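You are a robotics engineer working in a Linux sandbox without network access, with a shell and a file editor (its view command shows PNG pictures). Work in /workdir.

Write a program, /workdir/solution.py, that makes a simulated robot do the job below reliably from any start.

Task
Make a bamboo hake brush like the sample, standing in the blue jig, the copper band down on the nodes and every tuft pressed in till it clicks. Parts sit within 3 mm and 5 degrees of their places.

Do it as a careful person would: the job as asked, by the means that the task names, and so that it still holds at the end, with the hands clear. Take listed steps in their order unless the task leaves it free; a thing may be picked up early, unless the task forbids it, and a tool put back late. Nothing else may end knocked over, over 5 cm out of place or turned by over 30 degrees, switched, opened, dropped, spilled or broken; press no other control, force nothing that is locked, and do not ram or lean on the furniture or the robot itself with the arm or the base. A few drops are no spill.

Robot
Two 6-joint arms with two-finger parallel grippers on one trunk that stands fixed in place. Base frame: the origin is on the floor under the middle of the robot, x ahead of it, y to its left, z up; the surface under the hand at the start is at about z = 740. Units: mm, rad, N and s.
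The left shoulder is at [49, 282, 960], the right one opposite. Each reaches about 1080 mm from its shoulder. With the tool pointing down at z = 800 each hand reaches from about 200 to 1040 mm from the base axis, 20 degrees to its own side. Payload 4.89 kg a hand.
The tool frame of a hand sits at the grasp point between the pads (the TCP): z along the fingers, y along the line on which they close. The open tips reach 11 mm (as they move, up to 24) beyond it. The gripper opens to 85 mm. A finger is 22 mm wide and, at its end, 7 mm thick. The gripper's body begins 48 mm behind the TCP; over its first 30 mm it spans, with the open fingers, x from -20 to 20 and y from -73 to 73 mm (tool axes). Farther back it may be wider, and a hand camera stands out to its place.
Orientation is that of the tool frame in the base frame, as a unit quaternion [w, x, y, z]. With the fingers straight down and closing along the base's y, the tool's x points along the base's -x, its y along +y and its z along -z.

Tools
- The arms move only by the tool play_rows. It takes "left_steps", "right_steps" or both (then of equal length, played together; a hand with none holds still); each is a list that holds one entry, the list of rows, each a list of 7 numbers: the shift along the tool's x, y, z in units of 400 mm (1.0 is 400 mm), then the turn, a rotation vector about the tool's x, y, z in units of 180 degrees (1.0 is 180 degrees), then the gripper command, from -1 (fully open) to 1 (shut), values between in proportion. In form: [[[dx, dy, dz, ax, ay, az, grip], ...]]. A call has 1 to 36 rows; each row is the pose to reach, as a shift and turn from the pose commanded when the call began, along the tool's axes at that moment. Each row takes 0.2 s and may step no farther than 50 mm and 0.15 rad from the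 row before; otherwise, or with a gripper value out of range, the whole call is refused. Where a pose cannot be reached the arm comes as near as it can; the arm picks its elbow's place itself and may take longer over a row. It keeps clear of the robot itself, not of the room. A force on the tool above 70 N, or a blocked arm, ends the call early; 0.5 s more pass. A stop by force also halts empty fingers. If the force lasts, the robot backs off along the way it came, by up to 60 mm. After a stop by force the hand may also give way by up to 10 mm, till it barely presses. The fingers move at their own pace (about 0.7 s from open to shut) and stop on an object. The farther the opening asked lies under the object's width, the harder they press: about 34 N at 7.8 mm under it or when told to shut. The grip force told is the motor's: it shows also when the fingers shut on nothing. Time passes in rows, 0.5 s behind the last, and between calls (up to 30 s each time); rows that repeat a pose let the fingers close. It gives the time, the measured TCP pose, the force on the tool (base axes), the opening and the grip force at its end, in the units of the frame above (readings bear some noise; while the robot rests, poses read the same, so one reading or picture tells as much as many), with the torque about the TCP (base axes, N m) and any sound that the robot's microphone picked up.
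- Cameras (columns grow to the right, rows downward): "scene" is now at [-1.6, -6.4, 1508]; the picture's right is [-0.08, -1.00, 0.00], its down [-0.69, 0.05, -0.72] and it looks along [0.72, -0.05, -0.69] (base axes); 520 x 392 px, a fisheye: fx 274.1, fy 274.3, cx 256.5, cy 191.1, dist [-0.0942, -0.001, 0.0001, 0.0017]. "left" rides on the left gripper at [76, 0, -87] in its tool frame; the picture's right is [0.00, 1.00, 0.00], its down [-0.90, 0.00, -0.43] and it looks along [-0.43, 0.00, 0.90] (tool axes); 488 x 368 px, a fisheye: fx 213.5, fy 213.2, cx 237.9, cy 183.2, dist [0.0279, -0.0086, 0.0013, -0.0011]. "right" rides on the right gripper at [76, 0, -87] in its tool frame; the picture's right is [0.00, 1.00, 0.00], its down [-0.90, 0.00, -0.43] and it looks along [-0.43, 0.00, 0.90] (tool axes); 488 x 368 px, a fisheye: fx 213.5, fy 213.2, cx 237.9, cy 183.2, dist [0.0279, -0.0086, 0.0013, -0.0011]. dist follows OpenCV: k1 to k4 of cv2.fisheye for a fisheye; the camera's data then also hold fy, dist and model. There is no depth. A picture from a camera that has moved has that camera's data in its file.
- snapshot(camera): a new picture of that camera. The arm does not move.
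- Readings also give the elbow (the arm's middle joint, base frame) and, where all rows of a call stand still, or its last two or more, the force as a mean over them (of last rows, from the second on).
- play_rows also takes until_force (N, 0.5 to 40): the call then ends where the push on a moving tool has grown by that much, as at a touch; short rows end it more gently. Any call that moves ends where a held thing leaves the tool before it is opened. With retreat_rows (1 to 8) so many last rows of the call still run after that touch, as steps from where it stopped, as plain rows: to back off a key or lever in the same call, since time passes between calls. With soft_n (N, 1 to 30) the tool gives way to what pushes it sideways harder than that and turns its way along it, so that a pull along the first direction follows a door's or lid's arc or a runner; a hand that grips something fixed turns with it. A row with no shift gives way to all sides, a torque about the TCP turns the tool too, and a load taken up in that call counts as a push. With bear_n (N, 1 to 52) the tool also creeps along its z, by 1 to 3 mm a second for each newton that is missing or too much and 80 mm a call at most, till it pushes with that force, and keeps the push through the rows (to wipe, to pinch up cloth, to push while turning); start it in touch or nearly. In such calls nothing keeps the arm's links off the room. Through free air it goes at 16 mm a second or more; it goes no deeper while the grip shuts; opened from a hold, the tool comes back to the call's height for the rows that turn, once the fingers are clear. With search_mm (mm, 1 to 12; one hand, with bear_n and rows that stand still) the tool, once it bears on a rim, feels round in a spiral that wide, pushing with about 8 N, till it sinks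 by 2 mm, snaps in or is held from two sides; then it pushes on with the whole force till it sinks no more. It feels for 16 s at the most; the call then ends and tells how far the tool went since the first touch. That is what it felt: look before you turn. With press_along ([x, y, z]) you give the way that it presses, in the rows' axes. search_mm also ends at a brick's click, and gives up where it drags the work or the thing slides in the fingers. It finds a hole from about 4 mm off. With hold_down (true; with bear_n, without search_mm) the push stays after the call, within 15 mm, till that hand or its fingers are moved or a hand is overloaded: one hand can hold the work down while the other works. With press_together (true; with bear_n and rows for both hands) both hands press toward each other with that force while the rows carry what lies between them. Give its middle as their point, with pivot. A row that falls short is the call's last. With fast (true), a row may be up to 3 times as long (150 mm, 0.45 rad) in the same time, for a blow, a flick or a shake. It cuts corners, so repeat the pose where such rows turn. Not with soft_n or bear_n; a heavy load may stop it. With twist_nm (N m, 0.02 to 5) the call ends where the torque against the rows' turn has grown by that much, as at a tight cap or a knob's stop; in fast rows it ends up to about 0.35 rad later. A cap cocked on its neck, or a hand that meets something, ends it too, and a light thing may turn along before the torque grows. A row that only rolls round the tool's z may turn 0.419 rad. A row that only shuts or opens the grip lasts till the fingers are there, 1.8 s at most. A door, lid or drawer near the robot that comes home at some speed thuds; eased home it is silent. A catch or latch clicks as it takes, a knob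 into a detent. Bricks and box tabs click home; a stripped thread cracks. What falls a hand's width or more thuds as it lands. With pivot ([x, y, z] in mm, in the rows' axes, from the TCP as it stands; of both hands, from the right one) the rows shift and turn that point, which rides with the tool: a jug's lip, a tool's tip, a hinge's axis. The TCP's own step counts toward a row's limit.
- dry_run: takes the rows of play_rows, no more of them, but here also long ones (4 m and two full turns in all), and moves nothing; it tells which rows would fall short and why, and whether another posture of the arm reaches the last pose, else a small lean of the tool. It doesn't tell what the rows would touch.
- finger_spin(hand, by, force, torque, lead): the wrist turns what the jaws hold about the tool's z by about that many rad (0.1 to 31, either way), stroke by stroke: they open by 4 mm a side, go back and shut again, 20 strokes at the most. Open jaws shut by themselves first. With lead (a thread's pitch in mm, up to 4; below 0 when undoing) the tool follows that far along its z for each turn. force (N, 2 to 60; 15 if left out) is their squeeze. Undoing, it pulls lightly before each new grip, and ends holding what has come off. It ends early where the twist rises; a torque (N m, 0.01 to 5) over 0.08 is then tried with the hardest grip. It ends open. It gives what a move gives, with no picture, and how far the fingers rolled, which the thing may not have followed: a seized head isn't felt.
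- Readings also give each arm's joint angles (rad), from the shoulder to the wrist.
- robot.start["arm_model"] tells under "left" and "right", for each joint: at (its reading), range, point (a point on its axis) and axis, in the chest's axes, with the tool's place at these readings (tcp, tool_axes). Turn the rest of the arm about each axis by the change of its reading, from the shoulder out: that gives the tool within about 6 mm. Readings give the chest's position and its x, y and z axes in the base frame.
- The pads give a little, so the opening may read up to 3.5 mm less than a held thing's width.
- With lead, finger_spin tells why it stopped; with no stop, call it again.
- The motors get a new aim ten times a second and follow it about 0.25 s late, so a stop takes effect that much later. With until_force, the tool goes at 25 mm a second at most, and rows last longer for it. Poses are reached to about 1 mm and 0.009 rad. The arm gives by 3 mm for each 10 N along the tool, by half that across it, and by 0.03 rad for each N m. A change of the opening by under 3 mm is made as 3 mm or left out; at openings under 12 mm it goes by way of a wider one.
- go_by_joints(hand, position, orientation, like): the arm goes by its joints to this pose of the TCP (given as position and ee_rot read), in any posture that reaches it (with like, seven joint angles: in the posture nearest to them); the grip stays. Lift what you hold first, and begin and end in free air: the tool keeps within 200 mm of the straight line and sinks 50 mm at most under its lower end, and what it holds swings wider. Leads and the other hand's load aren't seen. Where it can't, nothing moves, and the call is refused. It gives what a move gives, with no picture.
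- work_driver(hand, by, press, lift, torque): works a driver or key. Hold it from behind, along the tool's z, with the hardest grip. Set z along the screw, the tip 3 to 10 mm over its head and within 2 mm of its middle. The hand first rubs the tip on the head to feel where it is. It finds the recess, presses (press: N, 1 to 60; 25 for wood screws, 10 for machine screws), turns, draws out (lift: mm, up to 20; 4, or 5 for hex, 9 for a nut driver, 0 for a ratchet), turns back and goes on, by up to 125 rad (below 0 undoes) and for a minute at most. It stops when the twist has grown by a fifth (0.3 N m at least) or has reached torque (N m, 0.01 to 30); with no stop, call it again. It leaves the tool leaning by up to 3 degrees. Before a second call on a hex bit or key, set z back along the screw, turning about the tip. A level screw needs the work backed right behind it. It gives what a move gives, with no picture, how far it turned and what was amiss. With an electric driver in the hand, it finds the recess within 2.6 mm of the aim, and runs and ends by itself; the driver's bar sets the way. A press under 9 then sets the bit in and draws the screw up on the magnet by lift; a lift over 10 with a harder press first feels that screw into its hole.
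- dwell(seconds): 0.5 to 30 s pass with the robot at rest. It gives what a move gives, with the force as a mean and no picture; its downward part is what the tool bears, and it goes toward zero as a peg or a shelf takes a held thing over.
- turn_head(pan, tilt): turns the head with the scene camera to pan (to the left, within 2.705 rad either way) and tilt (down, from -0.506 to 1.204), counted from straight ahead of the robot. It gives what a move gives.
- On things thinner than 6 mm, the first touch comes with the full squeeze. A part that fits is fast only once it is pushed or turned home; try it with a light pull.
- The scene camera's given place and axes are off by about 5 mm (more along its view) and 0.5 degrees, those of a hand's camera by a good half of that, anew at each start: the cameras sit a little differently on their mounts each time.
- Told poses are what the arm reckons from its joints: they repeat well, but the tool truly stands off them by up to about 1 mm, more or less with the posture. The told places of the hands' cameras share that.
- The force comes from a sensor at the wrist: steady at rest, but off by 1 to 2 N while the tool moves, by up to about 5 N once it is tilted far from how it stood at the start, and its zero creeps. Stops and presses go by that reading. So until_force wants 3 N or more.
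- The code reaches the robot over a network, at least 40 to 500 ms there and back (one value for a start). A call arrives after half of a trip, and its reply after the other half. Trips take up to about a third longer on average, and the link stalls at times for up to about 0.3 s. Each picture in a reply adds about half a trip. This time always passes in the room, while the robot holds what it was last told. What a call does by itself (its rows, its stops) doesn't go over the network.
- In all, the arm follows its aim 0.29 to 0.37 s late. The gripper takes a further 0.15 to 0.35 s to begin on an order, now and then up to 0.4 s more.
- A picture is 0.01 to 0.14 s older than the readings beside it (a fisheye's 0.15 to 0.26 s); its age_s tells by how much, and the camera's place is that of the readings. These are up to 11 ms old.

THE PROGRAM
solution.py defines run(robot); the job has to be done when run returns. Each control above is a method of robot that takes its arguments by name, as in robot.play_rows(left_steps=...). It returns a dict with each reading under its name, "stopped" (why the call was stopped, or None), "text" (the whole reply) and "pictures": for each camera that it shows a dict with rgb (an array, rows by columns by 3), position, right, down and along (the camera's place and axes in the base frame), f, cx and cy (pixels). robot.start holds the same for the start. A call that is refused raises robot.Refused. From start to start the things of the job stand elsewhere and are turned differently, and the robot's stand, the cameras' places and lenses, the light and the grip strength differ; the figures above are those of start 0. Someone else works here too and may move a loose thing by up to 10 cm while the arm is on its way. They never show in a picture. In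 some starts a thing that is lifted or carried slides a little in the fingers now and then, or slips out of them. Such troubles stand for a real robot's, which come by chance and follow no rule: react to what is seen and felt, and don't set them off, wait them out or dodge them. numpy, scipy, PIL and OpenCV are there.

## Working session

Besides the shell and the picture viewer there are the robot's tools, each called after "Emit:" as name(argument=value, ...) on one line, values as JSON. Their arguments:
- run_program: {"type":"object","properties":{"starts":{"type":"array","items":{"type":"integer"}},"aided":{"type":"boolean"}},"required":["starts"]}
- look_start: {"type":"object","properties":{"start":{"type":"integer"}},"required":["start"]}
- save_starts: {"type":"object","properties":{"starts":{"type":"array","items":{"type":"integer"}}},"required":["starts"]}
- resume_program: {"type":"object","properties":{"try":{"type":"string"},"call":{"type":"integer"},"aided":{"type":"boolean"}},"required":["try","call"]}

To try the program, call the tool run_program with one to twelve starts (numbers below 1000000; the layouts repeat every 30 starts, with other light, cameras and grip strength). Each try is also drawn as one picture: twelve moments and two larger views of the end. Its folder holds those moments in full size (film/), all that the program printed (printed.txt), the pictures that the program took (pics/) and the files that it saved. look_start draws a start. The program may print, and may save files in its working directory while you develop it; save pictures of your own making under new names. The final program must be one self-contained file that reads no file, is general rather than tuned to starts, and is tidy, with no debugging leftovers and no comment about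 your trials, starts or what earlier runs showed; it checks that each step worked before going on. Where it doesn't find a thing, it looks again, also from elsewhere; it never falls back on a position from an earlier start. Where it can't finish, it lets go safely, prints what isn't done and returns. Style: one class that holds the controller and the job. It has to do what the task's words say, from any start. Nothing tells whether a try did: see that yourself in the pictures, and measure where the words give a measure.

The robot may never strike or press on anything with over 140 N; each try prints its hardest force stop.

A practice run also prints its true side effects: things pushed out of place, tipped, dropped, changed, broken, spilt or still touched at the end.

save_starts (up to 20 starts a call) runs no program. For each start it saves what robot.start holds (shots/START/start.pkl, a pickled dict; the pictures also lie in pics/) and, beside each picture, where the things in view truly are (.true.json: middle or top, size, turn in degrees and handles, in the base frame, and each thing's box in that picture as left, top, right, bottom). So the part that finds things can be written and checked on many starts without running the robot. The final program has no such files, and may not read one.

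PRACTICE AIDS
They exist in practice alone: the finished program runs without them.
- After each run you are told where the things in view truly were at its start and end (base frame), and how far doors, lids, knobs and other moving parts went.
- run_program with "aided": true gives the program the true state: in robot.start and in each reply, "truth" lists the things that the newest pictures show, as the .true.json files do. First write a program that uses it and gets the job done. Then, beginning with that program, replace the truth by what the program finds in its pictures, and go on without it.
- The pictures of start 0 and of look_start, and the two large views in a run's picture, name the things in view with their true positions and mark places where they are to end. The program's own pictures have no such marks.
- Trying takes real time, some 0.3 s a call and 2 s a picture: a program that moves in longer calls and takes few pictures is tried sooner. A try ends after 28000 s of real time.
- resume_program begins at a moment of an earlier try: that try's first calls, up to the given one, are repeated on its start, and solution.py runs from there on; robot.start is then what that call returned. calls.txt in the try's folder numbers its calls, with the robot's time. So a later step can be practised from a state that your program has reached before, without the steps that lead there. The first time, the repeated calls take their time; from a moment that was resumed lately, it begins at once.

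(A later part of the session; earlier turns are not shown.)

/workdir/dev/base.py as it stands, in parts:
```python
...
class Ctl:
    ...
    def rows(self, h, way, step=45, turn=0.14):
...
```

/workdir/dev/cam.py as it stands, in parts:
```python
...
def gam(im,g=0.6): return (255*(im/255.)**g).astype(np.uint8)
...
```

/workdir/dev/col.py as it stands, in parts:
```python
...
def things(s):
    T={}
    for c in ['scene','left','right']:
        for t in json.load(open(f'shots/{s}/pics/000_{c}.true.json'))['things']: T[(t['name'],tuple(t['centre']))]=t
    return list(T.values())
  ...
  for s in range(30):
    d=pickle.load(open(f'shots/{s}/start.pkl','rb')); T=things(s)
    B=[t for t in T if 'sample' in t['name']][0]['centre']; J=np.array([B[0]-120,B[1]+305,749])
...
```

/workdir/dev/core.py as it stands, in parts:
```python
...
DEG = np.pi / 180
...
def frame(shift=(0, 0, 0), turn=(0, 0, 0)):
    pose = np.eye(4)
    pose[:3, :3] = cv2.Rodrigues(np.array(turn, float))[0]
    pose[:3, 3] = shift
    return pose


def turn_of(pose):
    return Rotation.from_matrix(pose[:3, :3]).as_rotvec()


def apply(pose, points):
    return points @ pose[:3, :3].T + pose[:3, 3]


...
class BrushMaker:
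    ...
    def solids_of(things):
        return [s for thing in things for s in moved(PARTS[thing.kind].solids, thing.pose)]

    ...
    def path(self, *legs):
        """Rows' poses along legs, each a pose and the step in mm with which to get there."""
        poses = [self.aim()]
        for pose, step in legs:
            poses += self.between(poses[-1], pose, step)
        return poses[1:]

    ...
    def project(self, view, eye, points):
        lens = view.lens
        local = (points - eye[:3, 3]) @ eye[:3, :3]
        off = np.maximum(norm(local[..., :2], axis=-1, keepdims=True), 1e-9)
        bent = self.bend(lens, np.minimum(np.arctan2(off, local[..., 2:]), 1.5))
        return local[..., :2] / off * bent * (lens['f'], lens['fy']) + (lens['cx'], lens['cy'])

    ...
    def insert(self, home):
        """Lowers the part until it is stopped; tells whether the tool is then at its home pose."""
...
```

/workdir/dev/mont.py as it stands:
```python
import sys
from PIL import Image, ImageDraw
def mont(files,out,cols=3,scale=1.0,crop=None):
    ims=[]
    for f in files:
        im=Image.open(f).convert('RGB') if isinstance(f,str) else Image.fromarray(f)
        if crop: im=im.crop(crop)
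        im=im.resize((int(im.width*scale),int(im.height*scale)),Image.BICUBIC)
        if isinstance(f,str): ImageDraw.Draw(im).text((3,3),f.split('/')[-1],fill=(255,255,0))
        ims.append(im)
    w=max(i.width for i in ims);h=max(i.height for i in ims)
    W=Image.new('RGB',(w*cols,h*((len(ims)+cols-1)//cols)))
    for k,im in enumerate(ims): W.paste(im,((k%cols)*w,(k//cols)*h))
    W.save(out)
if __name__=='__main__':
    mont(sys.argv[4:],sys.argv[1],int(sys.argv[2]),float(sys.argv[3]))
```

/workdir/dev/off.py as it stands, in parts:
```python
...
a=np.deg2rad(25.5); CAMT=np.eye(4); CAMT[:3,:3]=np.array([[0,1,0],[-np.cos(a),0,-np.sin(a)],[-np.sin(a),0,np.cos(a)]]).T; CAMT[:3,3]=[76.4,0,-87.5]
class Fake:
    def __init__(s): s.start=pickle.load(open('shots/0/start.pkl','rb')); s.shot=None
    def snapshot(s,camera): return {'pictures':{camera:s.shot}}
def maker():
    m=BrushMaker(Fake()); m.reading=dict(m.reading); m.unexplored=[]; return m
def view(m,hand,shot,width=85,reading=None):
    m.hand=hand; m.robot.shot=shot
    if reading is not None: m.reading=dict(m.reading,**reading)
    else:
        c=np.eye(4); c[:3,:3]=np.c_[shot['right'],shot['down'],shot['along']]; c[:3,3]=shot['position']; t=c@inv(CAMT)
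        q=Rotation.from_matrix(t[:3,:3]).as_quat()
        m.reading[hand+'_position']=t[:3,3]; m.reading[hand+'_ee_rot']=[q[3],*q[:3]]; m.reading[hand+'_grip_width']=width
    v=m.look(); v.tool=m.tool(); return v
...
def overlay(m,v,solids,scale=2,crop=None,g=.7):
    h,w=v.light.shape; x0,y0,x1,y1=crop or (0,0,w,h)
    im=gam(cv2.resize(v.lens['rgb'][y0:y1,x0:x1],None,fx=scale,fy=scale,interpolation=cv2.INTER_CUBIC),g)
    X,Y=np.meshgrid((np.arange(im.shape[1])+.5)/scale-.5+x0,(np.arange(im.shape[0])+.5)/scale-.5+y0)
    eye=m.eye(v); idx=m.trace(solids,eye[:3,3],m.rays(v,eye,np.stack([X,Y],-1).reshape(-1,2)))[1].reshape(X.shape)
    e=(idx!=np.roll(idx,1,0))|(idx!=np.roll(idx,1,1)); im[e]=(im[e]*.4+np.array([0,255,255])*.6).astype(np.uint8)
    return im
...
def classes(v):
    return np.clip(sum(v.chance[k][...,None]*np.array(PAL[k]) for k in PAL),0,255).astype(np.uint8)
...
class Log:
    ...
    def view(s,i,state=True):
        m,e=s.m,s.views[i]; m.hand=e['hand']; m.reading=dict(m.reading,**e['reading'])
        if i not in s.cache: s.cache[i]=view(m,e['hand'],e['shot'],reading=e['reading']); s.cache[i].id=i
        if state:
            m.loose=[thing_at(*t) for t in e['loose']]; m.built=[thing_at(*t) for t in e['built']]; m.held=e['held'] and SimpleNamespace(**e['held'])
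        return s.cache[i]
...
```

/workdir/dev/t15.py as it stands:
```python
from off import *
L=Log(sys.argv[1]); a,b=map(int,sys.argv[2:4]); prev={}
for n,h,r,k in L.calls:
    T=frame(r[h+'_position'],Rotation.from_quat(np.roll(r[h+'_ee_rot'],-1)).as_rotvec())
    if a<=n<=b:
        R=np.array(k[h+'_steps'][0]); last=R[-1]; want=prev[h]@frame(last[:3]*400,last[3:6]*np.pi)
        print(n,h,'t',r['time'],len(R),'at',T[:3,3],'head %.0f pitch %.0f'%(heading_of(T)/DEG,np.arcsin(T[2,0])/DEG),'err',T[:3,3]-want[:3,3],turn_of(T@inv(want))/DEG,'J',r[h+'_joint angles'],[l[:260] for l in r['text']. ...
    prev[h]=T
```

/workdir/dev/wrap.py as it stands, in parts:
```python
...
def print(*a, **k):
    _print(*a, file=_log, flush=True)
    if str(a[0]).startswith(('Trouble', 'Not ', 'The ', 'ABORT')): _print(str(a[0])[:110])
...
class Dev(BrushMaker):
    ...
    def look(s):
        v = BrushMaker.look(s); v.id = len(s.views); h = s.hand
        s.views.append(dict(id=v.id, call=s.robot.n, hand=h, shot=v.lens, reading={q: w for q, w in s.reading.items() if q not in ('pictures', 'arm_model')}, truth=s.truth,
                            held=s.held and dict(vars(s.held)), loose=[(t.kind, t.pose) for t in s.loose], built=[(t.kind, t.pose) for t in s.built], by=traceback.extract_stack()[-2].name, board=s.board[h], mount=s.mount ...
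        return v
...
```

View /workdir/v/a.png

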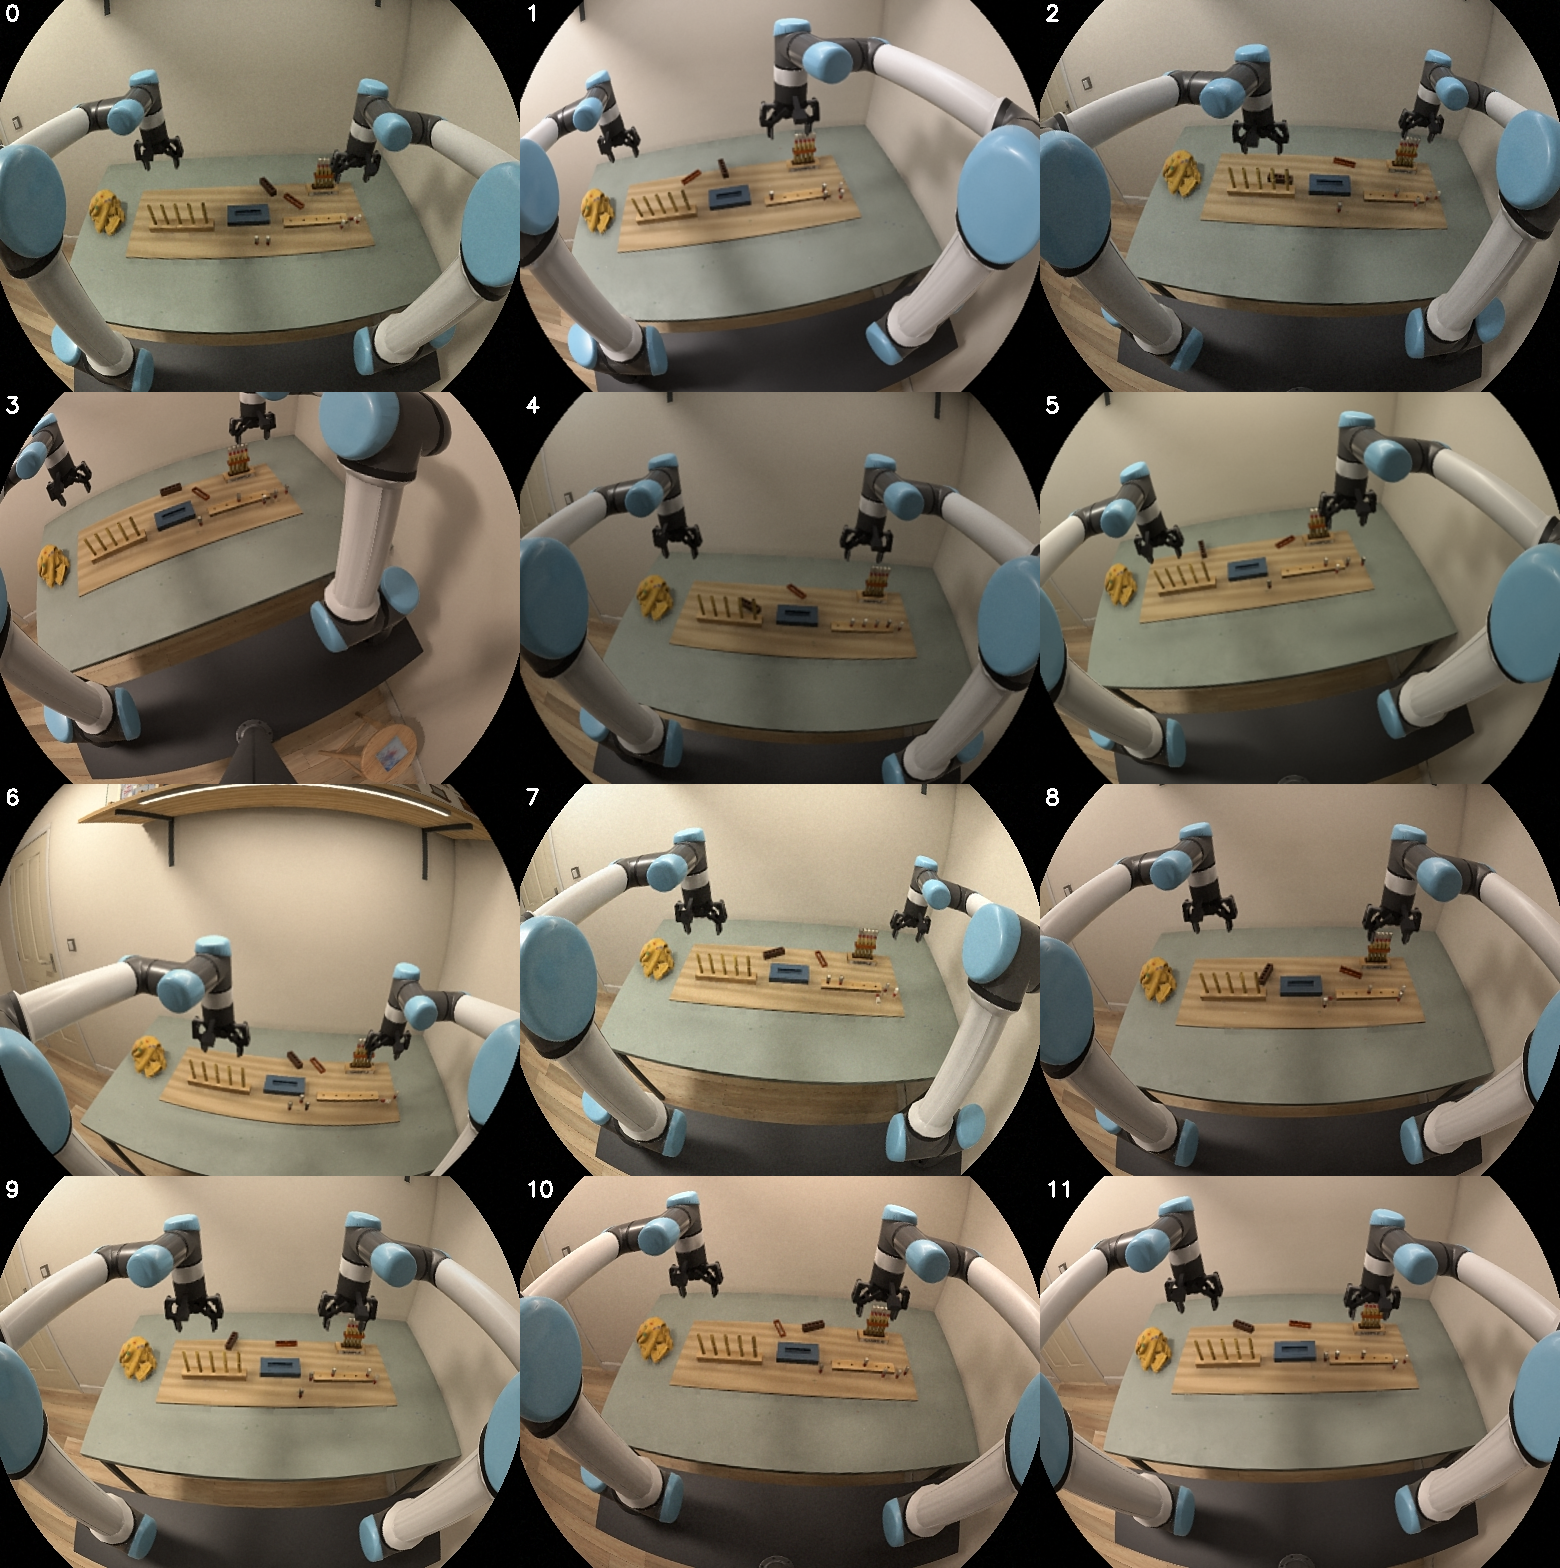

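```bash
cd /workdir; cat > dev/w1.py <<'E'
from off import *
from col import things
m=maker(); ims=[]
for s in (0,1,3,5,7,9,10,11):
    st=pickle.load(open(f'shots/{s}/start.pkl','rb')); p=st['pictures']['scene']
    eye=np.eye(4); eye[:3,:3]=np.c_[p['right'],p['down'],p['along']]; eye[:3,3]=p['position']
    X,Y=np.meshgrid(np.arange(1300,0,-4),np.arange(-400,-1100,-2),indexing='ij')
    px=m.project(SimpleNamespace(lens=p),eye,np.stack([X,Y,X*0+740.],-1)).astype(np.float32)
    im=cv2.remap(p['rgb'],px[...,0],px[...,1],cv2.INTER_LINEAR).copy()
    for y in range(-500,-1100,-100): cv2.line(im,((-400-y)//2,0),((-400-y)//2,400),(255,0,0),1); cv2.putText(im,str(y),((-400-y)//2,12),0,.4,(255,255,255))
    T=things(s); B=[t for t in T if 'jig' in t['name']] or [t for t in T if 'sample' in t['name']]
    cv2.putText(im,str(s)+str(B[0]['centre'][:2]),(3,300),0,.5,(255,255,255)); ims.append(im)
cv2.imwrite('v/a.png',np.vstack([np.hstack(ims[:4]),np.hstack(ims[4:])])[...,::-1])
st=pickle.load(open('shots/0/start.pkl','rb')); print(st['arm_model']['right'])
for s in range(30):
    T=things(s); B=[t for t in T if 'board' in t['name']][0]; print(s,B['centre'][:2],B['yaw'],end=' | ')
E
python3 dev/w1.py; grep -n "Trouble" runs/013_start0/printed.txt
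```

```text
{'at': [-0.04869, 0.00646, 0.0, 1.88373, 1.89037, 1.5708, -0.048], 'range': [[-2.96706, 2.96706], [-1.65806, 1.95477], [0.0, 0.0], [0.03491, 2.86234], [-1.15192, 4.76475], [-2.96706, 2.96706], [-3.05433, 3.05433]], 'point': [[60.0, -420.0, 0.0], [66.7, -282.2, 0.0], [66.7, -282.2, 0.0], [63.1, -413.1, 425.0], [434.8, -431.2, 301.9], [441.0, -304.4, 301.9], [540.9, -309.3, 201.9]], 'axis': [[0.0, 0.0, 1.0], [0.0486, 0.9988, 0.0], [0.0, 0.0, 0.0], [0.0486, 0.9988, 0.0], [-0.0486, -0.9988, 0.0], [-0.9988, 0.0486, 0.0], [0.0, 0.0, -1.0]], 'slides': [False, False, False, False, False, False, False], 'tcp': [540.9, -309.3, 59.8], 'tool_axes': [[-1.0, 0.0007, 0.0], [0.0007, 1.0, 0.0], [0.0, 0.0, -1.0]]}
0 [650.0, -15.0] -90.0 | 1 [650.0, 35.0] -90.0 | 2 [650.0, -65.0] -90.0 | 3 [700.0, -15.0] -90.0 | 4 [650.0, -15.0] -90.0 | 5 [700.0, 35.0] -90.0 | 6 [700.0, 35.0] -90.0 | 7 [750.0, 35.0] -90.0 | 8 [650.0, -15.0] -90.0 | 9 [700.0, -65.0] -90.0 | 10 [650.0, -15.0] -90.0 | 11 [650.0, -15.0] -90.0 | 12 [650.0, 35.0] -90.0 | 13 [700.0, -15.0] -90.0 | 14 [650.0, -15.0] -90.0 | 15 [650.0, -15.0] -90.0 | 16 [650.0, 35.0] -90.0 | 17 [650.0, -115.0] -90.0 | 18 [650.0, -15.0] -90.0 | 19 [750.0, -15.0] -90.0 | 24:Trouble: the right arm fell short (None).
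25:Trouble: the right arm fell short (None).
50:Trouble: the right arm fell short (stopped in row 23 (right hand): the arm was blocked (forearm on something outside); the commanded pose is now the measured one).
51:Trouble: the right arm fell short (stopped in row 3 (right hand): the arm was blocked; the commanded pose is now the measured one).
52:Trouble: the right arm fell short (stopped in row 3 (right hand): the arm was blocked; the commanded pose is now the measured one).
53:Trouble: the right arm fell short (stopped in row 3 (right hand): the arm was blocked (forearm on something outside); the commanded pose is now the measured one).
55:Trouble: the right arm fell short (stopped in row 2 (right hand): the arm was blocked (forearm on something outside); the commanded pose is now the measured one).
56:Trouble: the right arm fell short (stopped in row 3 (right hand): the arm was blocked (forearm on something outside); the commanded pose is now the measured one).Traceback (most recent call last):
  File "/workdir/dev/w1.py", line 16, in <module>
    T=things(s); B=[t for t in T if 'board' in t['name']][0]; print(s,B['centre'][:2],B['yaw'],end=' | ')
                   ~~~~~~~~~~~~~~~~~~~~~~~~~~~~~~~~~~~~~~^^^
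IndexError: list index out of range
```

View /workdir/v/a.png

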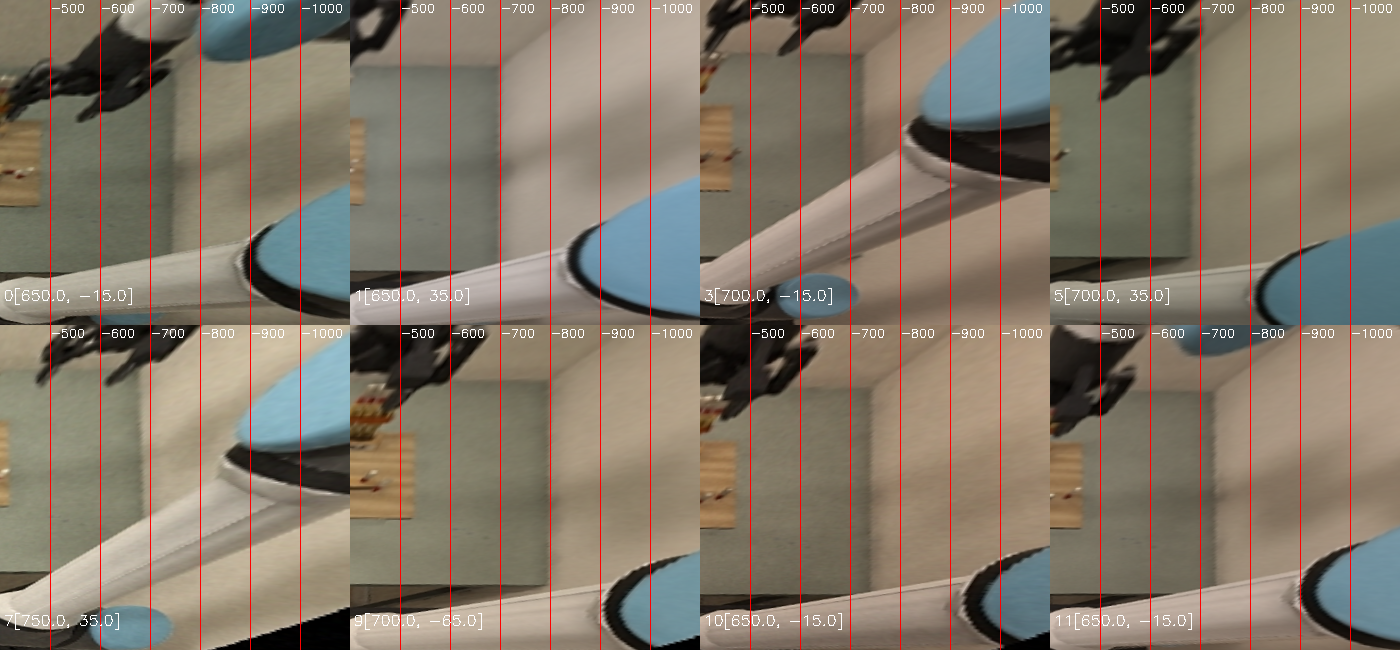

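```bash
cd /workdir; cat > dev/fk.py <<'E'
from off import *
AM=pickle.load(open('shots/0/start.pkl','rb'))['arm_model']
def fk(hand,q):
    a=AM[hand]; T=np.eye(4); pts=[]
    for i in range(7):
        p=np.array(a['point'][i]); pts.append(apply(T,p)); R=frame(turn=np.array(a['axis'][i])*(q[i]-a['at'][i])); R[:3,3]=p-R[:3,:3]@p; T=T@R
    pts.append(apply(T,np.array(a['tcp'])))
    return np.array(pts)+(0,0,960)
if __name__=='__main__':
  for run in ('13:0','13:6','13:12','9:0','11:7'):
    L=Log(run); rows=[]
    for n,h,r,k in L.calls:
        if h!='right': continue
        P=fk(h,r[h+'_joint angles'])-L.board[h][:3,3]
        rows.append((P[:,1].min(),n,r['stopped'],P[4],P[5],P[6],P[7],r['right_joint angles'][0]))
    for x in sorted(rows,key=lambda x:x[0])[:14 if run=='13:0' else 2]: print(run,x[1],(x[2] or '')[30:75],*x[3:])
E
python3 dev/fk.py
```

```text
13:0 65  the arm was blocked (forearm on something ou [-222.93 -667.03  269.05] [-147.71 -564.76  269.03] [ -99.87 -528.07  141.09] [-115.16 -414.68   56.82] -0.634
13:0 66  the arm was blocked (forearm on something ou [-222.93 -667.03  269.05] [-147.71 -564.76  269.03] [ -98.95 -527.85  141.5 ] [-113.07 -414.02   57.62] -0.634
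13:0 63  the arm was blocked; the commanded pose is n [-215.46 -666.27  279.64] [-141.38 -563.18  279.62] [ -95.36 -533.    149.34] [-117.37 -427.27   56.99] -0.623
13:0 67  the arm was blocked (forearm on something ou [-224.13 -666.15  277.38] [-148.91 -563.87  277.36] [ -99.78 -527.03  149.95] [-113.54 -413.19   66.03] -0.634
13:0 64  the arm was blocked; the commanded pose is n [-223.34 -665.6   275.13] [-148.33 -563.18  275.11] [-102.03 -530.58  145.5 ] [-121.55 -421.73   56.26] -0.632
13:0 62 : the arm was blocked (forearm on something o [-209.32 -665.57  284.6 ] [-136.17 -561.81  284.58] [ -91.61 -535.49  152.95] [-117.98 -434.81   56.2 ] -0.614
13:0 39  [-186.82 -654.16  289.35] [-118.62 -547.08  289.34] [ -44.07 -523.05  171.57] [ -43.52 -421.75   71.92] -0.567
13:0 49  [-189.06 -631.97  241.51] [-124.98 -522.38  241.49] [ -45.69 -497.3   127.09] [ -43.47 -397.07   26.39] -0.529
13:0 50  [-189.06 -631.97  241.51] [-124.98 -522.38  241.49] [ -45.69 -497.3   127.09] [ -43.47 -397.07   26.39] -0.529
13:0 47  [-189.46 -631.73  280.1 ] [-125.38 -522.14  280.09] [ -46.09 -497.07  165.69] [ -43.87 -396.83   64.99] -0.529
13:0 60  [-357.3  -508.28  195.03] [-302.86 -393.59  195.04] [-171.88 -424.14  151.3 ] [-101.75 -412.46   28.26] -0.443
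13:0 61  [-357.3  -508.28  195.03] [-302.86 -393.59  195.04] [-171.88 -424.14  151.3 ] [-101.75 -412.46   28.26] -0.443
13:0 58  [-357.7  -508.09  232.83] [-303.27 -393.4   232.85] [-172.36 -423.91  188.84] [-102.46 -412.13   65.68] -0.443
13:0 43  [   3.54 -508.08  454.96] [  26.66 -383.25  454.96] [ 125.25 -401.15  355.14] [ 125.61 -400.66  213.04] -0.183
13:6 46  [-117.72 -583.21  321.12] [ -85.68 -460.37  321.1 ] [ -34.84 -448.32  189.67] [ -85.61 -399.07   66.43] -0.255
13:6 48  [-118.31 -583.06  282.65] [ -86.27 -460.22  282.64] [ -35.17 -448.23  151.3 ] [ -85.7  -399.04   27.94] -0.255
13:12 204  [-369.66 -568.84  553.36] [-308.33 -457.68  553.36] [-221.05 -505.87  453.05] [-221.46 -505.68  310.95] -0.504
13:12 71  [-369.22 -568.23  554.14] [-308.22 -456.89  554.14] [-220.45 -505.01  454.22] [-220.36 -505.09  312.12] -0.501Traceback (most recent call last):
  File "/workdir/dev/fk.py", line 11, in <module>
    L=Log(run); rows=[]
  File "/workdir/dev/off.py", line 48, in __init__
    r,_,st=str(run).partition(':'); s.dir=glob.glob('runs/%03d_start%s'%(int(r),st or '*'))[0]; d=pickle.load(open(s.dir+'/log.pkl','rb')); s.__dict__.update(d)
                                                                                                                                            ~~~~~~~~~~~~~~~~~^^^
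ValueError: dictionary update sequence element #0 has length 3; 2 is required
```

```bash
cd /workdir; grep -n "SLID\|Trouble" runs/01[0-3]*/printed.txt | cut -c1-170 | grep -v "touch$" | head -60; echo; grep -c "SLID" runs/013*/printed.txt; ls runs/013_start13
```

```text
runs/010_start3/printed.txt:76:Trouble: the left arm fell short (None).
runs/010_start3/printed.txt:77:Trouble: the left arm fell short (None).
runs/010_start3/printed.txt:78:Trouble: the left arm fell short (None).
runs/010_start3/printed.txt:86:Trouble: the pipe is not where it was.
runs/010_start3/printed.txt:100:Trouble: the pipe is not where it was.
runs/010_start3/printed.txt:129:Trouble: the pipe is not where it was.
runs/010_start3/printed.txt:176:Trouble: the pipe does not go in.
runs/010_start3/printed.txt:188:Trouble: no room to take a pipe.
runs/010_start3/printed.txt:221:Trouble: the pipe does not go in.
runs/010_start3/printed.txt:252:Trouble: the pipe does not go in.
runs/011_start1/printed.txt:163:Trouble: the tuft does not go in.
runs/011_start1/printed.txt:170:Trouble: the tuft is not where it was.
runs/011_start1/printed.txt:177:Trouble: the tuft is not where it was.
runs/011_start1/printed.txt:184:Trouble: the tuft is not where it was.
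runs/011_start1/printed.txt:191:Trouble: the tuft is not where it was.
runs/011_start1/printed.txt:198:Trouble: the tuft is not where it was.
runs/011_start1/printed.txt:205:Trouble: the tuft is not where it was.
runs/011_start1/printed.txt:212:Trouble: the tuft is not where it was.
runs/011_start1/printed.txt:219:Trouble: the tuft is not where it was.
runs/011_start1/printed.txt:226:Trouble: the tuft is not where it was.
runs/011_start1/printed.txt:233:Trouble: the tuft is not where it was.
runs/011_start1/printed.txt:240:Trouble: the tuft is not where it was.
runs/011_start1/printed.txt:247:Trouble: the tuft is not where it was.
runs/011_start1/printed.txt:254:Trouble: the tuft is not where it was.
runs/011_start1/printed.txt:261:Trouble: the tuft is not where it was.
runs/011_start1/printed.txt:268:Trouble: the tuft is not where it was.
runs/011_start10/printed.txt:142:Trouble: the tuft does not go in.
runs/011_start10/printed.txt:149:Trouble: the tuft is not where it was.
runs/011_start10/printed.txt:156:Trouble: the fingers did not close on the tuft.
runs/011_start10/printed.txt:167:Trouble: the fingers did not close on the tuft.
runs/011_start10/printed.txt:178:Trouble: the fingers did not close on the tuft.
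runs/011_start10/printed.txt:189:Trouble: the fingers did not close on the tuft.
runs/011_start10/printed.txt:200:Trouble: the fingers did not close on the tuft.
runs/011_start10/printed.txt:211:Trouble: the fingers did not close on the tuft.
runs/011_start10/printed.txt:222:Trouble: the fingers did not close on the tuft.
runs/011_start7/printed.txt:165:Trouble: the tuft does not go in.
runs/011_start7/printed.txt:190:Trouble: the tuft does not go in.
runs/011_start7/printed.txt:192:Trouble: the right arm fell short (None).
runs/011_start7/printed.txt:193:Trouble: the right arm fell short (None).
runs/011_start7/printed.txt:201:Trouble: the right arm fell short (None).
runs/011_start7/printed.txt:235:Trouble: the tuft does not go in.
runs/011_start7/printed.txt:271:Trouble: the tuft does not go in.
runs/011_start7/printed.txt:273: 845.4 #357     !!SLID tuft [-1.28 -0.87  0.63] tilt 0 w 13.7 43.9 
runs/011_start7/printed.txt:297:Trouble: the tuft does not go in.
runs/011_start7/printed.txt:348:Trouble: the tuft does not go in.
runs/011_start7/printed.txt:373:Trouble: the tuft does not go in.
runs/011_start7/printed.txt:398:Trouble: the tuft does not go in.
runs/011_start7/printed.txt:427:Trouble: the tuft does not go in.
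runs/011_start7/printed.txt:478:Trouble: the tuft does not go in.
runs/011_start7/printed.txt:504:Trouble: the tuft does not go in.
runs/011_start7/printed.txt:530:Trouble: the tuft does not go in.
runs/011_start7/printed.txt:580:Trouble: the tuft does not go in.
runs/011_start7/printed.txt:581:Trouble: the right arm fell short (None).
runs/011_start7/printed.txt:607:Trouble: the tuft does not go in.
runs/011_start7/printed.txt:645:Trouble: the tuft does not go in.
runs/013_start0/printed.txt:24:Trouble: the right arm fell short (None).
runs/013_start0/printed.txt:25:Trouble: the right arm fell short (None).
runs/013_start0/printed.txt:50:Trouble: the right arm fell short (stopped in row 23 (right hand): the arm was blocked (forearm on something outside); the commanded pose i
runs/013_start0/printed.txt:51:Trouble: the right arm fell short (stopped in row 3 (right hand): the arm was blocked; the commanded pose is now the measured one).
runs/013_start0/printed.txt:52:Trouble: the right arm fell short (stopped in row 3 (right hand): the arm was blocked; the commanded pose is now the measured one).

runs/013_start0/printed.txt:0
runs/013_start11/printed.txt:7
runs/013_start12/printed.txt:0
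runs/013_start13/printed.txt:7
runs/013_start14/printed.txt:1
runs/013_start15/printed.txt:2
runs/013_start16/printed.txt:0
runs/013_start3/printed.txt:2
runs/013_start4/printed.txt:0
runs/013_start5/printed.txt:0
runs/013_start6/printed.txt:4
runs/013_start9/printed.txt:0
calls.txt
film
film.png
log.pkl
pics
printed.txt
solution.py
```

```bash
cd /workdir; grep -n "SLID" runs/013*/printed.txt runs/012*/printed.txt| cut -c6-150; sed -n 20,27p runs/013_start0/printed.txt | cut -c1-200; python3 dev/t15.py 13:0 36 42 | cut -c1-420
```

```text
013_start11/printed.txt:84: 257.3 #124     !!SLID tuft [ 0.62 -0.59 -3.29] tilt 1 w 13.7 22.7 touch
013_start11/printed.txt:95: 281.3 #136     !!SLID tuft [ 0.54  0.29 -2.5 ] tilt 0 w 13.7 23.1 touch
013_start11/printed.txt:106: 304.9 #148     !!SLID tuft [ 0.29 -0.04 -2.61] tilt 0 w 13.7 22.6 touch
013_start11/printed.txt:117: 329.4 #160     !!SLID tuft [ 0.37  0.31 -5.3 ] tilt 1 w 14.0 23.0 touch
013_start11/printed.txt:126: 353.4 #173     !!SLID tuft [ 1.07 -0.15 -2.4 ] tilt 1 w 13.7 22.9 
013_start11/printed.txt:136: 380.0 #186     !!SLID tuft [-0.1  -0.13 -2.7 ] tilt 2 w 13.7 22.5 
013_start11/printed.txt:147: 407.7 #201     !!SLID tuft [ 0.04 -0.15 -3.6 ] tilt 2 w 13.7 22.4 
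013_start13/printed.txt:46: 149.9 #76     !!SLID pipe [ 4.78 -0.21 13.41] tilt 7 w 12.9 39.8 
013_start13/printed.txt:49: 153.3 #78     !!SLID pipe [ 2.39  0.61 -0.04] tilt 10 w 12.9 39.6 touch
013_start13/printed.txt:55: 159.2 #83     !!SLID pipe [-1.69 -0.   -0.08] tilt 8 w 12.9 39.5 
013_start13/printed.txt:58: 160.5 #85     !!SLID pipe [ 2.39 -0.19  0.18] tilt 11 w 12.9 39.8 touch
013_start13/printed.txt:66: 168.6 #92     !!SLID pipe [ 5.71  0.73 -1.67] tilt 20 w 12.9 39.9 touch
013_start13/printed.txt:71: 179.1 #98     !!SLID pipe [ 3.19 -0.88 -1.13] tilt 22 w 12.9 39.8 touch
013_start13/printed.txt:111: 272.9 #149     !!SLID tuft [-1.9 -0.1  1. ] tilt 0 w 13.9 39.4 
013_start14/printed.txt:111: 334.7 #158     !!SLID tuft [ 0.09 -0.9  -1.6 ] tilt 1 w 13.2 34.4 
013_start15/printed.txt:114: 319.4 #160     !!SLID tuft [-0.04  0.21 -3.  ] tilt 0 w 14.1 26.2 touch
013_start15/printed.txt:125: 343.5 #172     !!SLID tuft [-0.02 -0.17 -3.59] tilt 0 w 14.1 26.1 touch
013_start3/printed.txt:85: 309.0 #126     !!SLID tuft [ 0.69  0.17 -2.9 ] tilt 0 w 14.0 28.4 touch
013_start3/printed.txt:127: 428.1 #176     !!SLID tuft [ 0.37  0.58 -2.8 ] tilt 0 w 14.0 29.0 touch
013_start6/printed.txt:27: 114.1 #50     !!SLID tuft [ 1.23 -0.17  1.16] tilt 2 w 14.0 34.0 
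013_start6/printed.txt:89: 272.2 #133     !!SLID band [ 13.22 -40.61 150.7 ] tilt 0 w 0.0 27.1 
013_start6/printed.txt:133: 374.9 #183     !!SLID tuft [ 0.64  0.51 -2.1 ] tilt 0 w 14.0 33.7 touch
013_start6/printed.txt:154: 428.5 #208     !!SLID tuft [-0.37  0.12 -2.1 ] tilt 0 w 14.0 33.9 touch
  79.9 #36   measure [14] moved [ 8.62 -3.12  0.  ] [ -47.13 -405.84   24.5 ] z[0. 0. 1.] y90.0  | est-true [16.2 -1.5  0.6] yaw 93.0 tilt 0
  79.9 #36   picked False w 45.2 0.0 
  79.9 #36 CHOOSE tuft [ -43.84 -394.93    6.8 ] z[-0.04 -1.    0.  ] y87.7 right head 88 pitch -45 open 29.6 to [   0.  -420.    24.5] z[-0. -0.  1.] y90.0 head 90 pitch 45 cpu 0.1
  81.7 #38   measure [15] moved [0.11 0.61 0.  ] [ -43.74 -394.31    6.8 ] z[-0.02 -1.    0.  ] y88.9  | est-true [ 0.6  1.  -0.1] yaw -10.0 tilt 88
Trouble: the right arm fell short (None).
Trouble: the right arm fell short (None).
  92.5 #44 stock True views [16, 17] cpu 0.2
         pipe [-39. 148.  64.] z[0. 0. 1.] y90.0  | est-true [2.  0.3 0.1] yaw -90.0 tilt 0
37 right t 81.7 3 at [ 609.8 -333.9  830.9] head 87 pitch -0 err [ 0.33 -0.38 -0.15] [ 0.   -0.16 -0.25] J [-0.089, 0.398, 0.0, 1.963, 2.358, 1.569, -1.614] []
39 right t 84.8 10 at [ 607.3 -436.5  821.6] head 89 pitch -45 err [ 1.5  -2.15  8.17] [0.33 0.47 0.48] J [-0.567, 0.52, 0.0, 1.885, 1.909, 0.923, -2.286] []
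40 right t 88.8 16 at [ 585.  -411.7  954.8] head 0 pitch -0 err [-2.58  4.07 -7.65] [-0.18 -0.66 -0.12] J [-0.244, 0.143, 0.0, 1.915, 2.059, 1.567, -0.246] []
41 right t 90.1 3 at [ 585.8 -414.7  962.1] head 0 pitch -0 err [-0.54 -0.03  0.01] [-0. -0.  0.] J [-0.25, 0.138, 0.0, 1.902, 2.04, 1.567, -0.251] []
```

```bash
cd /workdir; python3 dev/t15.py 13:16 1 30 | cut -c1-300; cat runs/013_start16/printed.txt | cut -c1-200; python3 - <<'E'
import sys; sys.path.insert(0,'dev')
from off import *
L=Log('13:0')
for n,h,r,k in L.calls:
    if n in (39,62,63): print(n,r['text'][:900]); print({q:v for q,v in r.items() if q not in ('text','truth')}.keys())
E
```

```text
Not finished: the left arm fell short (None). Still to be put in: bar, pipe, pipe, pipe, pipe, pipe, band, tuft, tuft, tuft, tuft, tuft.
  20.3 #10 end, real 21
39 time: 84.8
left_position: [429.6, 469.7, 1058.9]
left_ee_rot: [0.001, -0.001, 1.0, -0.002]
left_ft_force: [0.0, 0.5, -0.7]
left_mean force: [0.08, 0.37, -0.72]
left_wrist_torque: [-0.06, 0.01, -0.01]
left_grip_width: 85.2
left_grip_force: 0.0
left_joint angles: [-0.503, -0.333, 0.0, 2.059, 1.724, 1.567, -0.503]
left_elbow: [-58.1, 347.1, 1362.0]
right_position: [607.3, -436.5, 821.6]
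right_ee_rot: [0.272, -0.646, 0.659, 0.274]
right_ft_force: [3.9, -3.7, 20.1]
right_mean force: [3.77, -3.55, 18.21]
right_wrist_torque: [0.51, 0.75, 0.45]
right_grip_width: 29.6
right_grip_force: 1.4
right_joint angles: [-0.567, 0.52, 0.0, 1.885, 1.909, 0.923, -2.286]
right_elbow: [242.0, -527.0, 1329.0]
right joints allow a turn about the tool's z of: [5.236, -0.698]
chest position: [-0.4, 0.1, 960.1]
chest axes: [[1.0, 0.0, 0.0004], [0.0, 1.0, -0.0003], [-0.0004, 0.0003, 1.0]]
head pan, tilt: [-0.077, 0.7
dict_keys(['stopped', 'time', 'left_position', 'left_ee_rot', 'left_ft_force', 'left_mean force', 'left_wrist_torque', 'left_grip_width', 'left_grip_force', 'left_joint angles', 'left_elbow', 'right_position', 'right_ee_rot', 'right_ft_force', 'right_mean force', 'right_wrist_torque', 'right_grip_width', 'right_grip_force', 'right_joint angles', 'right_elbow', "right joints allow a turn about the tool's z of", 'chest position', 'chest axes', 'head pan, tilt'])
62 time: 134.5
left_position: [430.2, 469.6, 1058.6]
left_ee_rot: [0.0, 0.0, 1.0, -0.002]
left_ft_force: [-0.1, 0.6, -0.2]
left_wrist_torque: [-0.08, 0.0, -0.01]
left_grip_width: 85.2
left_grip_force: 0.0
left_joint angles: [-0.503, -0.333, 0.0, 2.059, 1.724, 1.567, -0.501]
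left_elbow: [-57.9, 347.0, 1362.0]
right_position: [533.3, -449.4, 805.8]
right_ee_rot: [-0.316, 0.56, 0.726, 0.245]
right_ft_force: [3.2, -2.4, -2.2]
right_wrist_torque: [0.48, 0.34, 0.23]
right_grip_width: 14.4
right_grip_force: 34.1
right_joint angles: [-0.614, 0.508, 0.0, 1.925, 1.745, 1.079, 0.522]
right_elbow: [233.0, -533.0, 1331.1]
right joints allow a turn about the tool's z of: [2.443, -3.491]
the right forearm leant on something, up to 27 N
chest position: [0.0, 0.3, 960.1]
chest axes: [[1.0, -0.0001, 0.0], [0.0001, 1.0, -0.0004], [0.0, 0.0004, 1.0]]
head pan, tilt: [-0.077, 0.768]
stops so far: 1
stopped in r
dict_keys(['stopped', 'time', 'left_position', 'left_ee_rot', 'left_ft_force', 'left_wrist_torque', 'left_grip_width', 'left_grip_force', 'left_joint angles', 'left_elbow', 'right_position', 'right_ee_rot', 'right_ft_force', 'right_wrist_torque', 'right_grip_width', 'right_grip_force', 'right_joint angles', 'right_elbow', "right joints allow a turn about the tool's z of", 'the right forearm leant on something, up to 27 N', 'chest position', 'chest axes', 'head pan, tilt', 'stops so far', 'stopped in row 23 (right hand)'])
63 time: 135.6
left_position: [429.7, 470.2, 1058.8]
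left_ee_rot: [0.001, 0.0, 1.0, -0.002]
left_ft_force: [0.0, 0.6, 0.3]
left_wrist_torque: [-0.07, 0.01, -0.01]
left_grip_width: 85.2
left_grip_force: 0.0
left_joint angles: [-0.503, -0.333, 0.0, 2.059, 1.724, 1.567, -0.503]
left_elbow: [-57.9, 347.0, 1362.0]
right_position: [533.5, -441.4, 806.5]
right_ee_rot: [-0.324, 0.573, 0.705, 0.264]
right_ft_force: [3.4, -2.8, -2.9]
right_wrist_torque: [0.6, 0.36, 0.27]
right_grip_width: 14.4
right_grip_force: 33.3
right_joint angles: [-0.623, 0.51, 0.0, 1.941, 1.74, 1.031, 0.536]
right_elbow: [233.2, -534.9, 1331.0]
right joints allow a turn about the tool's z of: [2.443, -3.491]
the right forearm leant on something, up to 49 N
chest position: [-0.1, 0.6, 960.1]
chest axes: [[1.0, -0.0001, 0.0001], [0.0001, 1.0, -0.0007], [-0.0001, 0.0007, 1.0]]
head pan, tilt: [-0.077, 0.768]
hardest press of base
dict_keys(['stopped', 'time', 'left_position', 'left_ee_rot', 'left_ft_force', 'left_wrist_torque', 'left_grip_width', 'left_grip_force', 'left_joint angles', 'left_elbow', 'right_position', 'right_ee_rot', 'right_ft_force', 'right_wrist_torque', 'right_grip_width', 'right_grip_force', 'right_joint angles', 'right_elbow', "right joints allow a turn about the tool's z of", 'the right forearm leant on something, up to 49 N', 'chest position', 'chest axes', 'head pan, tilt', 'hardest press of base, trunk or arm so far', 'stops so far', 'stopped in row 3 (right hand)'])Traceback (most recent call last):
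  File "/workdir/dev/t15.py", line 6, in <module>
    R=np.array(k[h+'_steps'][0]); last=R[-1]; want=prev[h]@frame(last[:3]*400,last[3:6]*np.pi)
                                                   ~~~~^^^
KeyError: 'left'
```

```bash
cd /workdir; python3 dev/t15.py 13:16 2 30 | cut -c1-300; python3 - <<'E'
import sys; sys.path.insert(0,'dev')
from off import *
# statistics of end-of-move errors over all runs of 013 (moves without touch)
import glob
E=[]
for s in (0,3,4,5,6,9,11,12,13,14,15,16):
    L=Log('13:%d'%s); prev={}; 
    for n,h,r,k in L.calls:
        T=frame(r[h+'_position'],Rotation.from_quat(np.roll(r[h+'_ee_rot'],-1)).as_rotvec())
        R=np.array(k[h+'_steps'][0]); last=R[-1]
        if h in prev and 'until_force' not in k and not r['stopped']:
            want=prev[h]@frame(last[:3]*400,last[3:6]*np.pi); E.append((s,n,norm(T[:3,3]-want[:3,3]),norm(turn_of(T@inv(want)))/DEG,norm(r[h+'_ft_force']),len(R)))
        prev[h]=T
E=np.array(E); print(len(E),np.percentile(E[:,2],[50,90,99]),np.percentile(E[:,3],[50,90,99]),np.percentile(E[:,4],[50,90,99]))
print(E[np.argsort(-E[:,3])[:12]]); print(E[np.argsort(-E[:,4])[:25]])
E
```

```text
3 left t 6.7 14 at [645.5 113.4 952.1] head 89 pitch 0 err [ 0.07  0.26 -0.09] [ 0.    0.16 -0.05] J [0.278, 0.45, 0.0, 1.508, 1.955, 1.571, 1.834] []
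5 left t 8.6 5 at [646.  113.3 833.9] head 89 pitch 0 err [ 0.77 -0.06 -0.17] [-0.08 -0.08 -0.08] J [0.278, 0.588, 0.0, 1.635, 2.224, 1.569, 1.833] []
7 left t 12.5 15 at [720.7  35.9 833.7] head -1 pitch -0 err [ 0.   -0.22 -0.24] [ 0.31 -0.2   0.32] J [0.351, 0.799, 0.0, 1.251, 2.049, 1.574, 0.34] []
9 left t 16.4 15 at [644.5 -37.3 834.1] head -89 pitch 0 err [0.57 1.91 0.75] [-0.15 -0.13  1.55] J [0.483, 0.75, 0.0, 1.342, 2.093, 1.574, -1.07] []
10 left t 20.3 16 at [ 433.2  471.7 1059.9] head -0 pitch 0 err [ 3.2  1.7 -0.1] [-0.23  0.11 -0.34] J [-0.503, -0.321, 0.0, 2.049, 1.723, 1.567, -0.508] []
1023 [0.55 1.36 6.94] [0.02 0.38 0.63] [0.67 1.24 3.8 ]
[[ 16.     9.     2.13   1.56   1.03  15.  ]
 [  4.    17.     2.1    0.83   0.55   9.  ]
 [  0.    39.     8.58   0.75  20.81  10.  ]
 [  0.    40.     9.04   0.7    1.14  16.  ]
 [ 14.   164.     1.45   0.7    1.1    9.  ]
 [  9.   152.     1.05   0.69   0.77   2.  ]
 [  6.   186.     3.06   0.66   0.41  20.  ]
 [ 14.   139.     0.41   0.65   1.34   2.  ]
 [ 11.   187.     8.85   0.65   0.64  13.  ]
 [ 11.   126.     2.02   0.65   0.42   2.  ]
 [  9.    31.     1.06   0.63   0.1   15.  ]
 [  6.    46.     0.24   0.63   1.91   7.  ]]
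[[  0.    39.     8.58   0.75  20.81  10.  ]
 [ 11.   186.     7.62   0.49  16.25  14.  ]
 [ 11.   173.     7.4    0.41  15.75  19.  ]
 [ 11.   201.     7.9    0.41  15.26  14.  ]
 [  3.   127.     6.81   0.36   4.49   2.  ]
 [  3.   177.     6.72   0.18   4.23   2.  ]
 [ 11.   149.     6.65   0.18   4.2    2.  ]
 [  6.   184.     6.95   0.16   4.13   2.  ]
 [ 11.   161.     4.86   0.26   4.12   2.  ]
 [  0.    50.     0.     0.     3.98   2.  ]
 [  0.    47.     0.52   0.38   3.85  13.  ]
 [  6.   209.     7.67   0.23   3.62   2.  ]
 [ 14.   162.     1.61   0.11   3.49   2.  ]
 [  0.    51.     0.55   0.14   3.32  20.  ]
 [  0.    55.     0.     0.     3.28   2.  ]
 [  6.    50.     0.74   0.61   3.27  22.  ]
 [  0.    54.     0.45   0.     3.27   2.  ]
 [ 15.   161.     6.99   0.26   3.24   2.  ]
 [  6.    53.     0.     0.11   3.19   2.  ]
 [ 14.   138.     1.33   0.32   3.15   2.  ]
 [  4.   151.     1.38   0.57   3.11   2.  ]
 [  6.    54.     0.     0.     3.08   2.  ]
 [ 15.   173.     6.88   0.26   3.01   2.  ]
 [ 11.   125.     6.32   0.27   2.96   2.  ]
 [  3.   163.     1.16   0.47   2.96   2.  ]]
```

```bash
cd /workdir; sed -n 1,20p runs/013_start0/printed.txt | cut -c1-210; cat > dev/t16.py <<'E'
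from off import *
L=Log(sys.argv[1]); m=L.m; ims=[]
for i in map(int,sys.argv[2:]):
    v=L.view(i); ev=[e for e in L.events if e[0]=='measure' and e[4][-1]==i][0]
    o=m.project(v,m.eye(v),ev[2][:3,3][None])[0].astype(int); crop=(max(o[0]-60,0),max(o[1]-50,0),max(o[0]-60,0)+120,max(o[1]-50,0)+100)
    a1=gam(cv2.resize(v.lens['rgb'][crop[1]:crop[3],crop[0]:crop[2]],None,fx=4,fy=4,interpolation=cv2.INTER_CUBIC),.9)
    a2=overlay(m,v,m.solids_of(m.loose),4,crop)
    a3=cv2.resize(classes(v)[crop[1]:crop[3],crop[0]:crop[2]],None,fx=4,fy=4,interpolation=cv2.INTER_NEAREST)
    ims.append(np.hstack([a1,a2,a3]))
cv2.imwrite('v/a.png',np.vstack(ims)[...,::-1])
E
python3 dev/t16.py 13:0 13 14
```

```text
  20.1 #12 calibrated left mount [ 4.41 -1.54  1.27] [-0.18  0.23  0.14] board [649.84 -15.01 749.  ] -0.004018625926021382  | est-true [-0.2 -0.   0. ] yaw -90.0 tilt 0
  53.8 #28 calibrated right mount [-0.53  0.24 -3.95] [-0.03 -0.26 -0.08] board [650.85 -14.73 749.1 ] -0.07280220949274933  | est-true [0.9 0.3 0.1] yaw -90.0 tilt 0
  66.3 #32 stock True views [1, 5, 6, 7, 11, 12] cpu 6.4
         pipe [-39. 148.  64.] z[0. 0. 1.] y90.0  | est-true [2.  0.3 0.1] yaw -90.0 tilt 0
         pipe [-39. 195.  64.] z[0. 0. 1.] y90.0  | est-true [ 2.1 -0.7  0.1] yaw -90.0 tilt 0
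         pipe [-39. 244.  64.] z[0. 0. 1.] y90.0  | est-true [2.2 0.3 0.1] yaw -90.0 tilt 0
         pipe [-41. 292.  64.] z[0. 0. 1.] y90.0  | est-true [0.2 0.3 0.1] yaw -90.0 tilt 0
         pipe [-40. 340.  64.] z[0. 0. 1.] y90.0  | est-true [1.3 0.3 0.1] yaw -90.0 tilt 0
         band [  65.28 -176.53    7.5 ] z[0. 0. 1.] y-138.8  | est-true [1.9 0.7 0.6] yaw -139.0 tilt 0
         bar [142.8  -84.23  14.  ] z[0. 0. 1.] y-152.5  | est-true [-0.5 -0.1  0.1] yaw -153.0 tilt 0
         tuft [-127.03  -58.8    24.5 ] z[0. 0. 1.] y90.0  | est-true [0.7 0.6 0.6] yaw -157.0 tilt 0
         tuft [-122.88  -21.39   24.5 ] z[0. 0. 1.] y90.0  | est-true [0.9 1.  0.6] yaw -169.0 tilt 0
         tuft [ -80.09 -333.07   24.5 ] z[0. 0. 1.] y90.0  | est-true [0.3 0.3 0.6] yaw 123.0 tilt 0
         tuft [ -43.84 -394.93    6.8 ] z[-0.04 -1.    0.  ] y87.7  | est-true [ 0.5  0.4 -0.1] yaw -10.0 tilt 88
         tuft [ -62.7  -402.93   24.5 ] z[0. 0. 1.] y90.0  | est-true [0.6 1.4 0.6] yaw 93.0 tilt 0
  66.3 #32 CHOOSE tuft [ -62.7  -402.93   24.5 ] z[0. 0. 1.] y90.0 right head 90 pitch -0 open 29.5 to [-100.  -245.    24.5] z[0. 0. 1.] y90.0 head 90 pitch -0 cpu 0.8
  77.6 #34   measure [13] moved [6.95 0.21 0.  ] [ -55.75 -402.72   24.5 ] z[0. 0. 1.] y90.0  | est-true [7.6 1.6 0.6] yaw 93.0 tilt 0
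  77.6 #34   picked False w 45.2 0.1 
  77.6 #34 CHOOSE tuft [ -55.75 -402.72   24.5 ] z[0. 0. 1.] y90.0 right head 90 pitch -0 open 29.5 to [-100.  -245.    24.5] z[0. 0. 1.] y90.0 head 90 pitch -0 cpu 0.6
  79.9 #36   measure [14] moved [ 8.62 -3.12  0.  ] [ -47.13 -405.84   24.5 ] z[0. 0. 1.] y90.0  | est-true [16.2 -1.5  0.6] yaw 93.0 tilt 0
```

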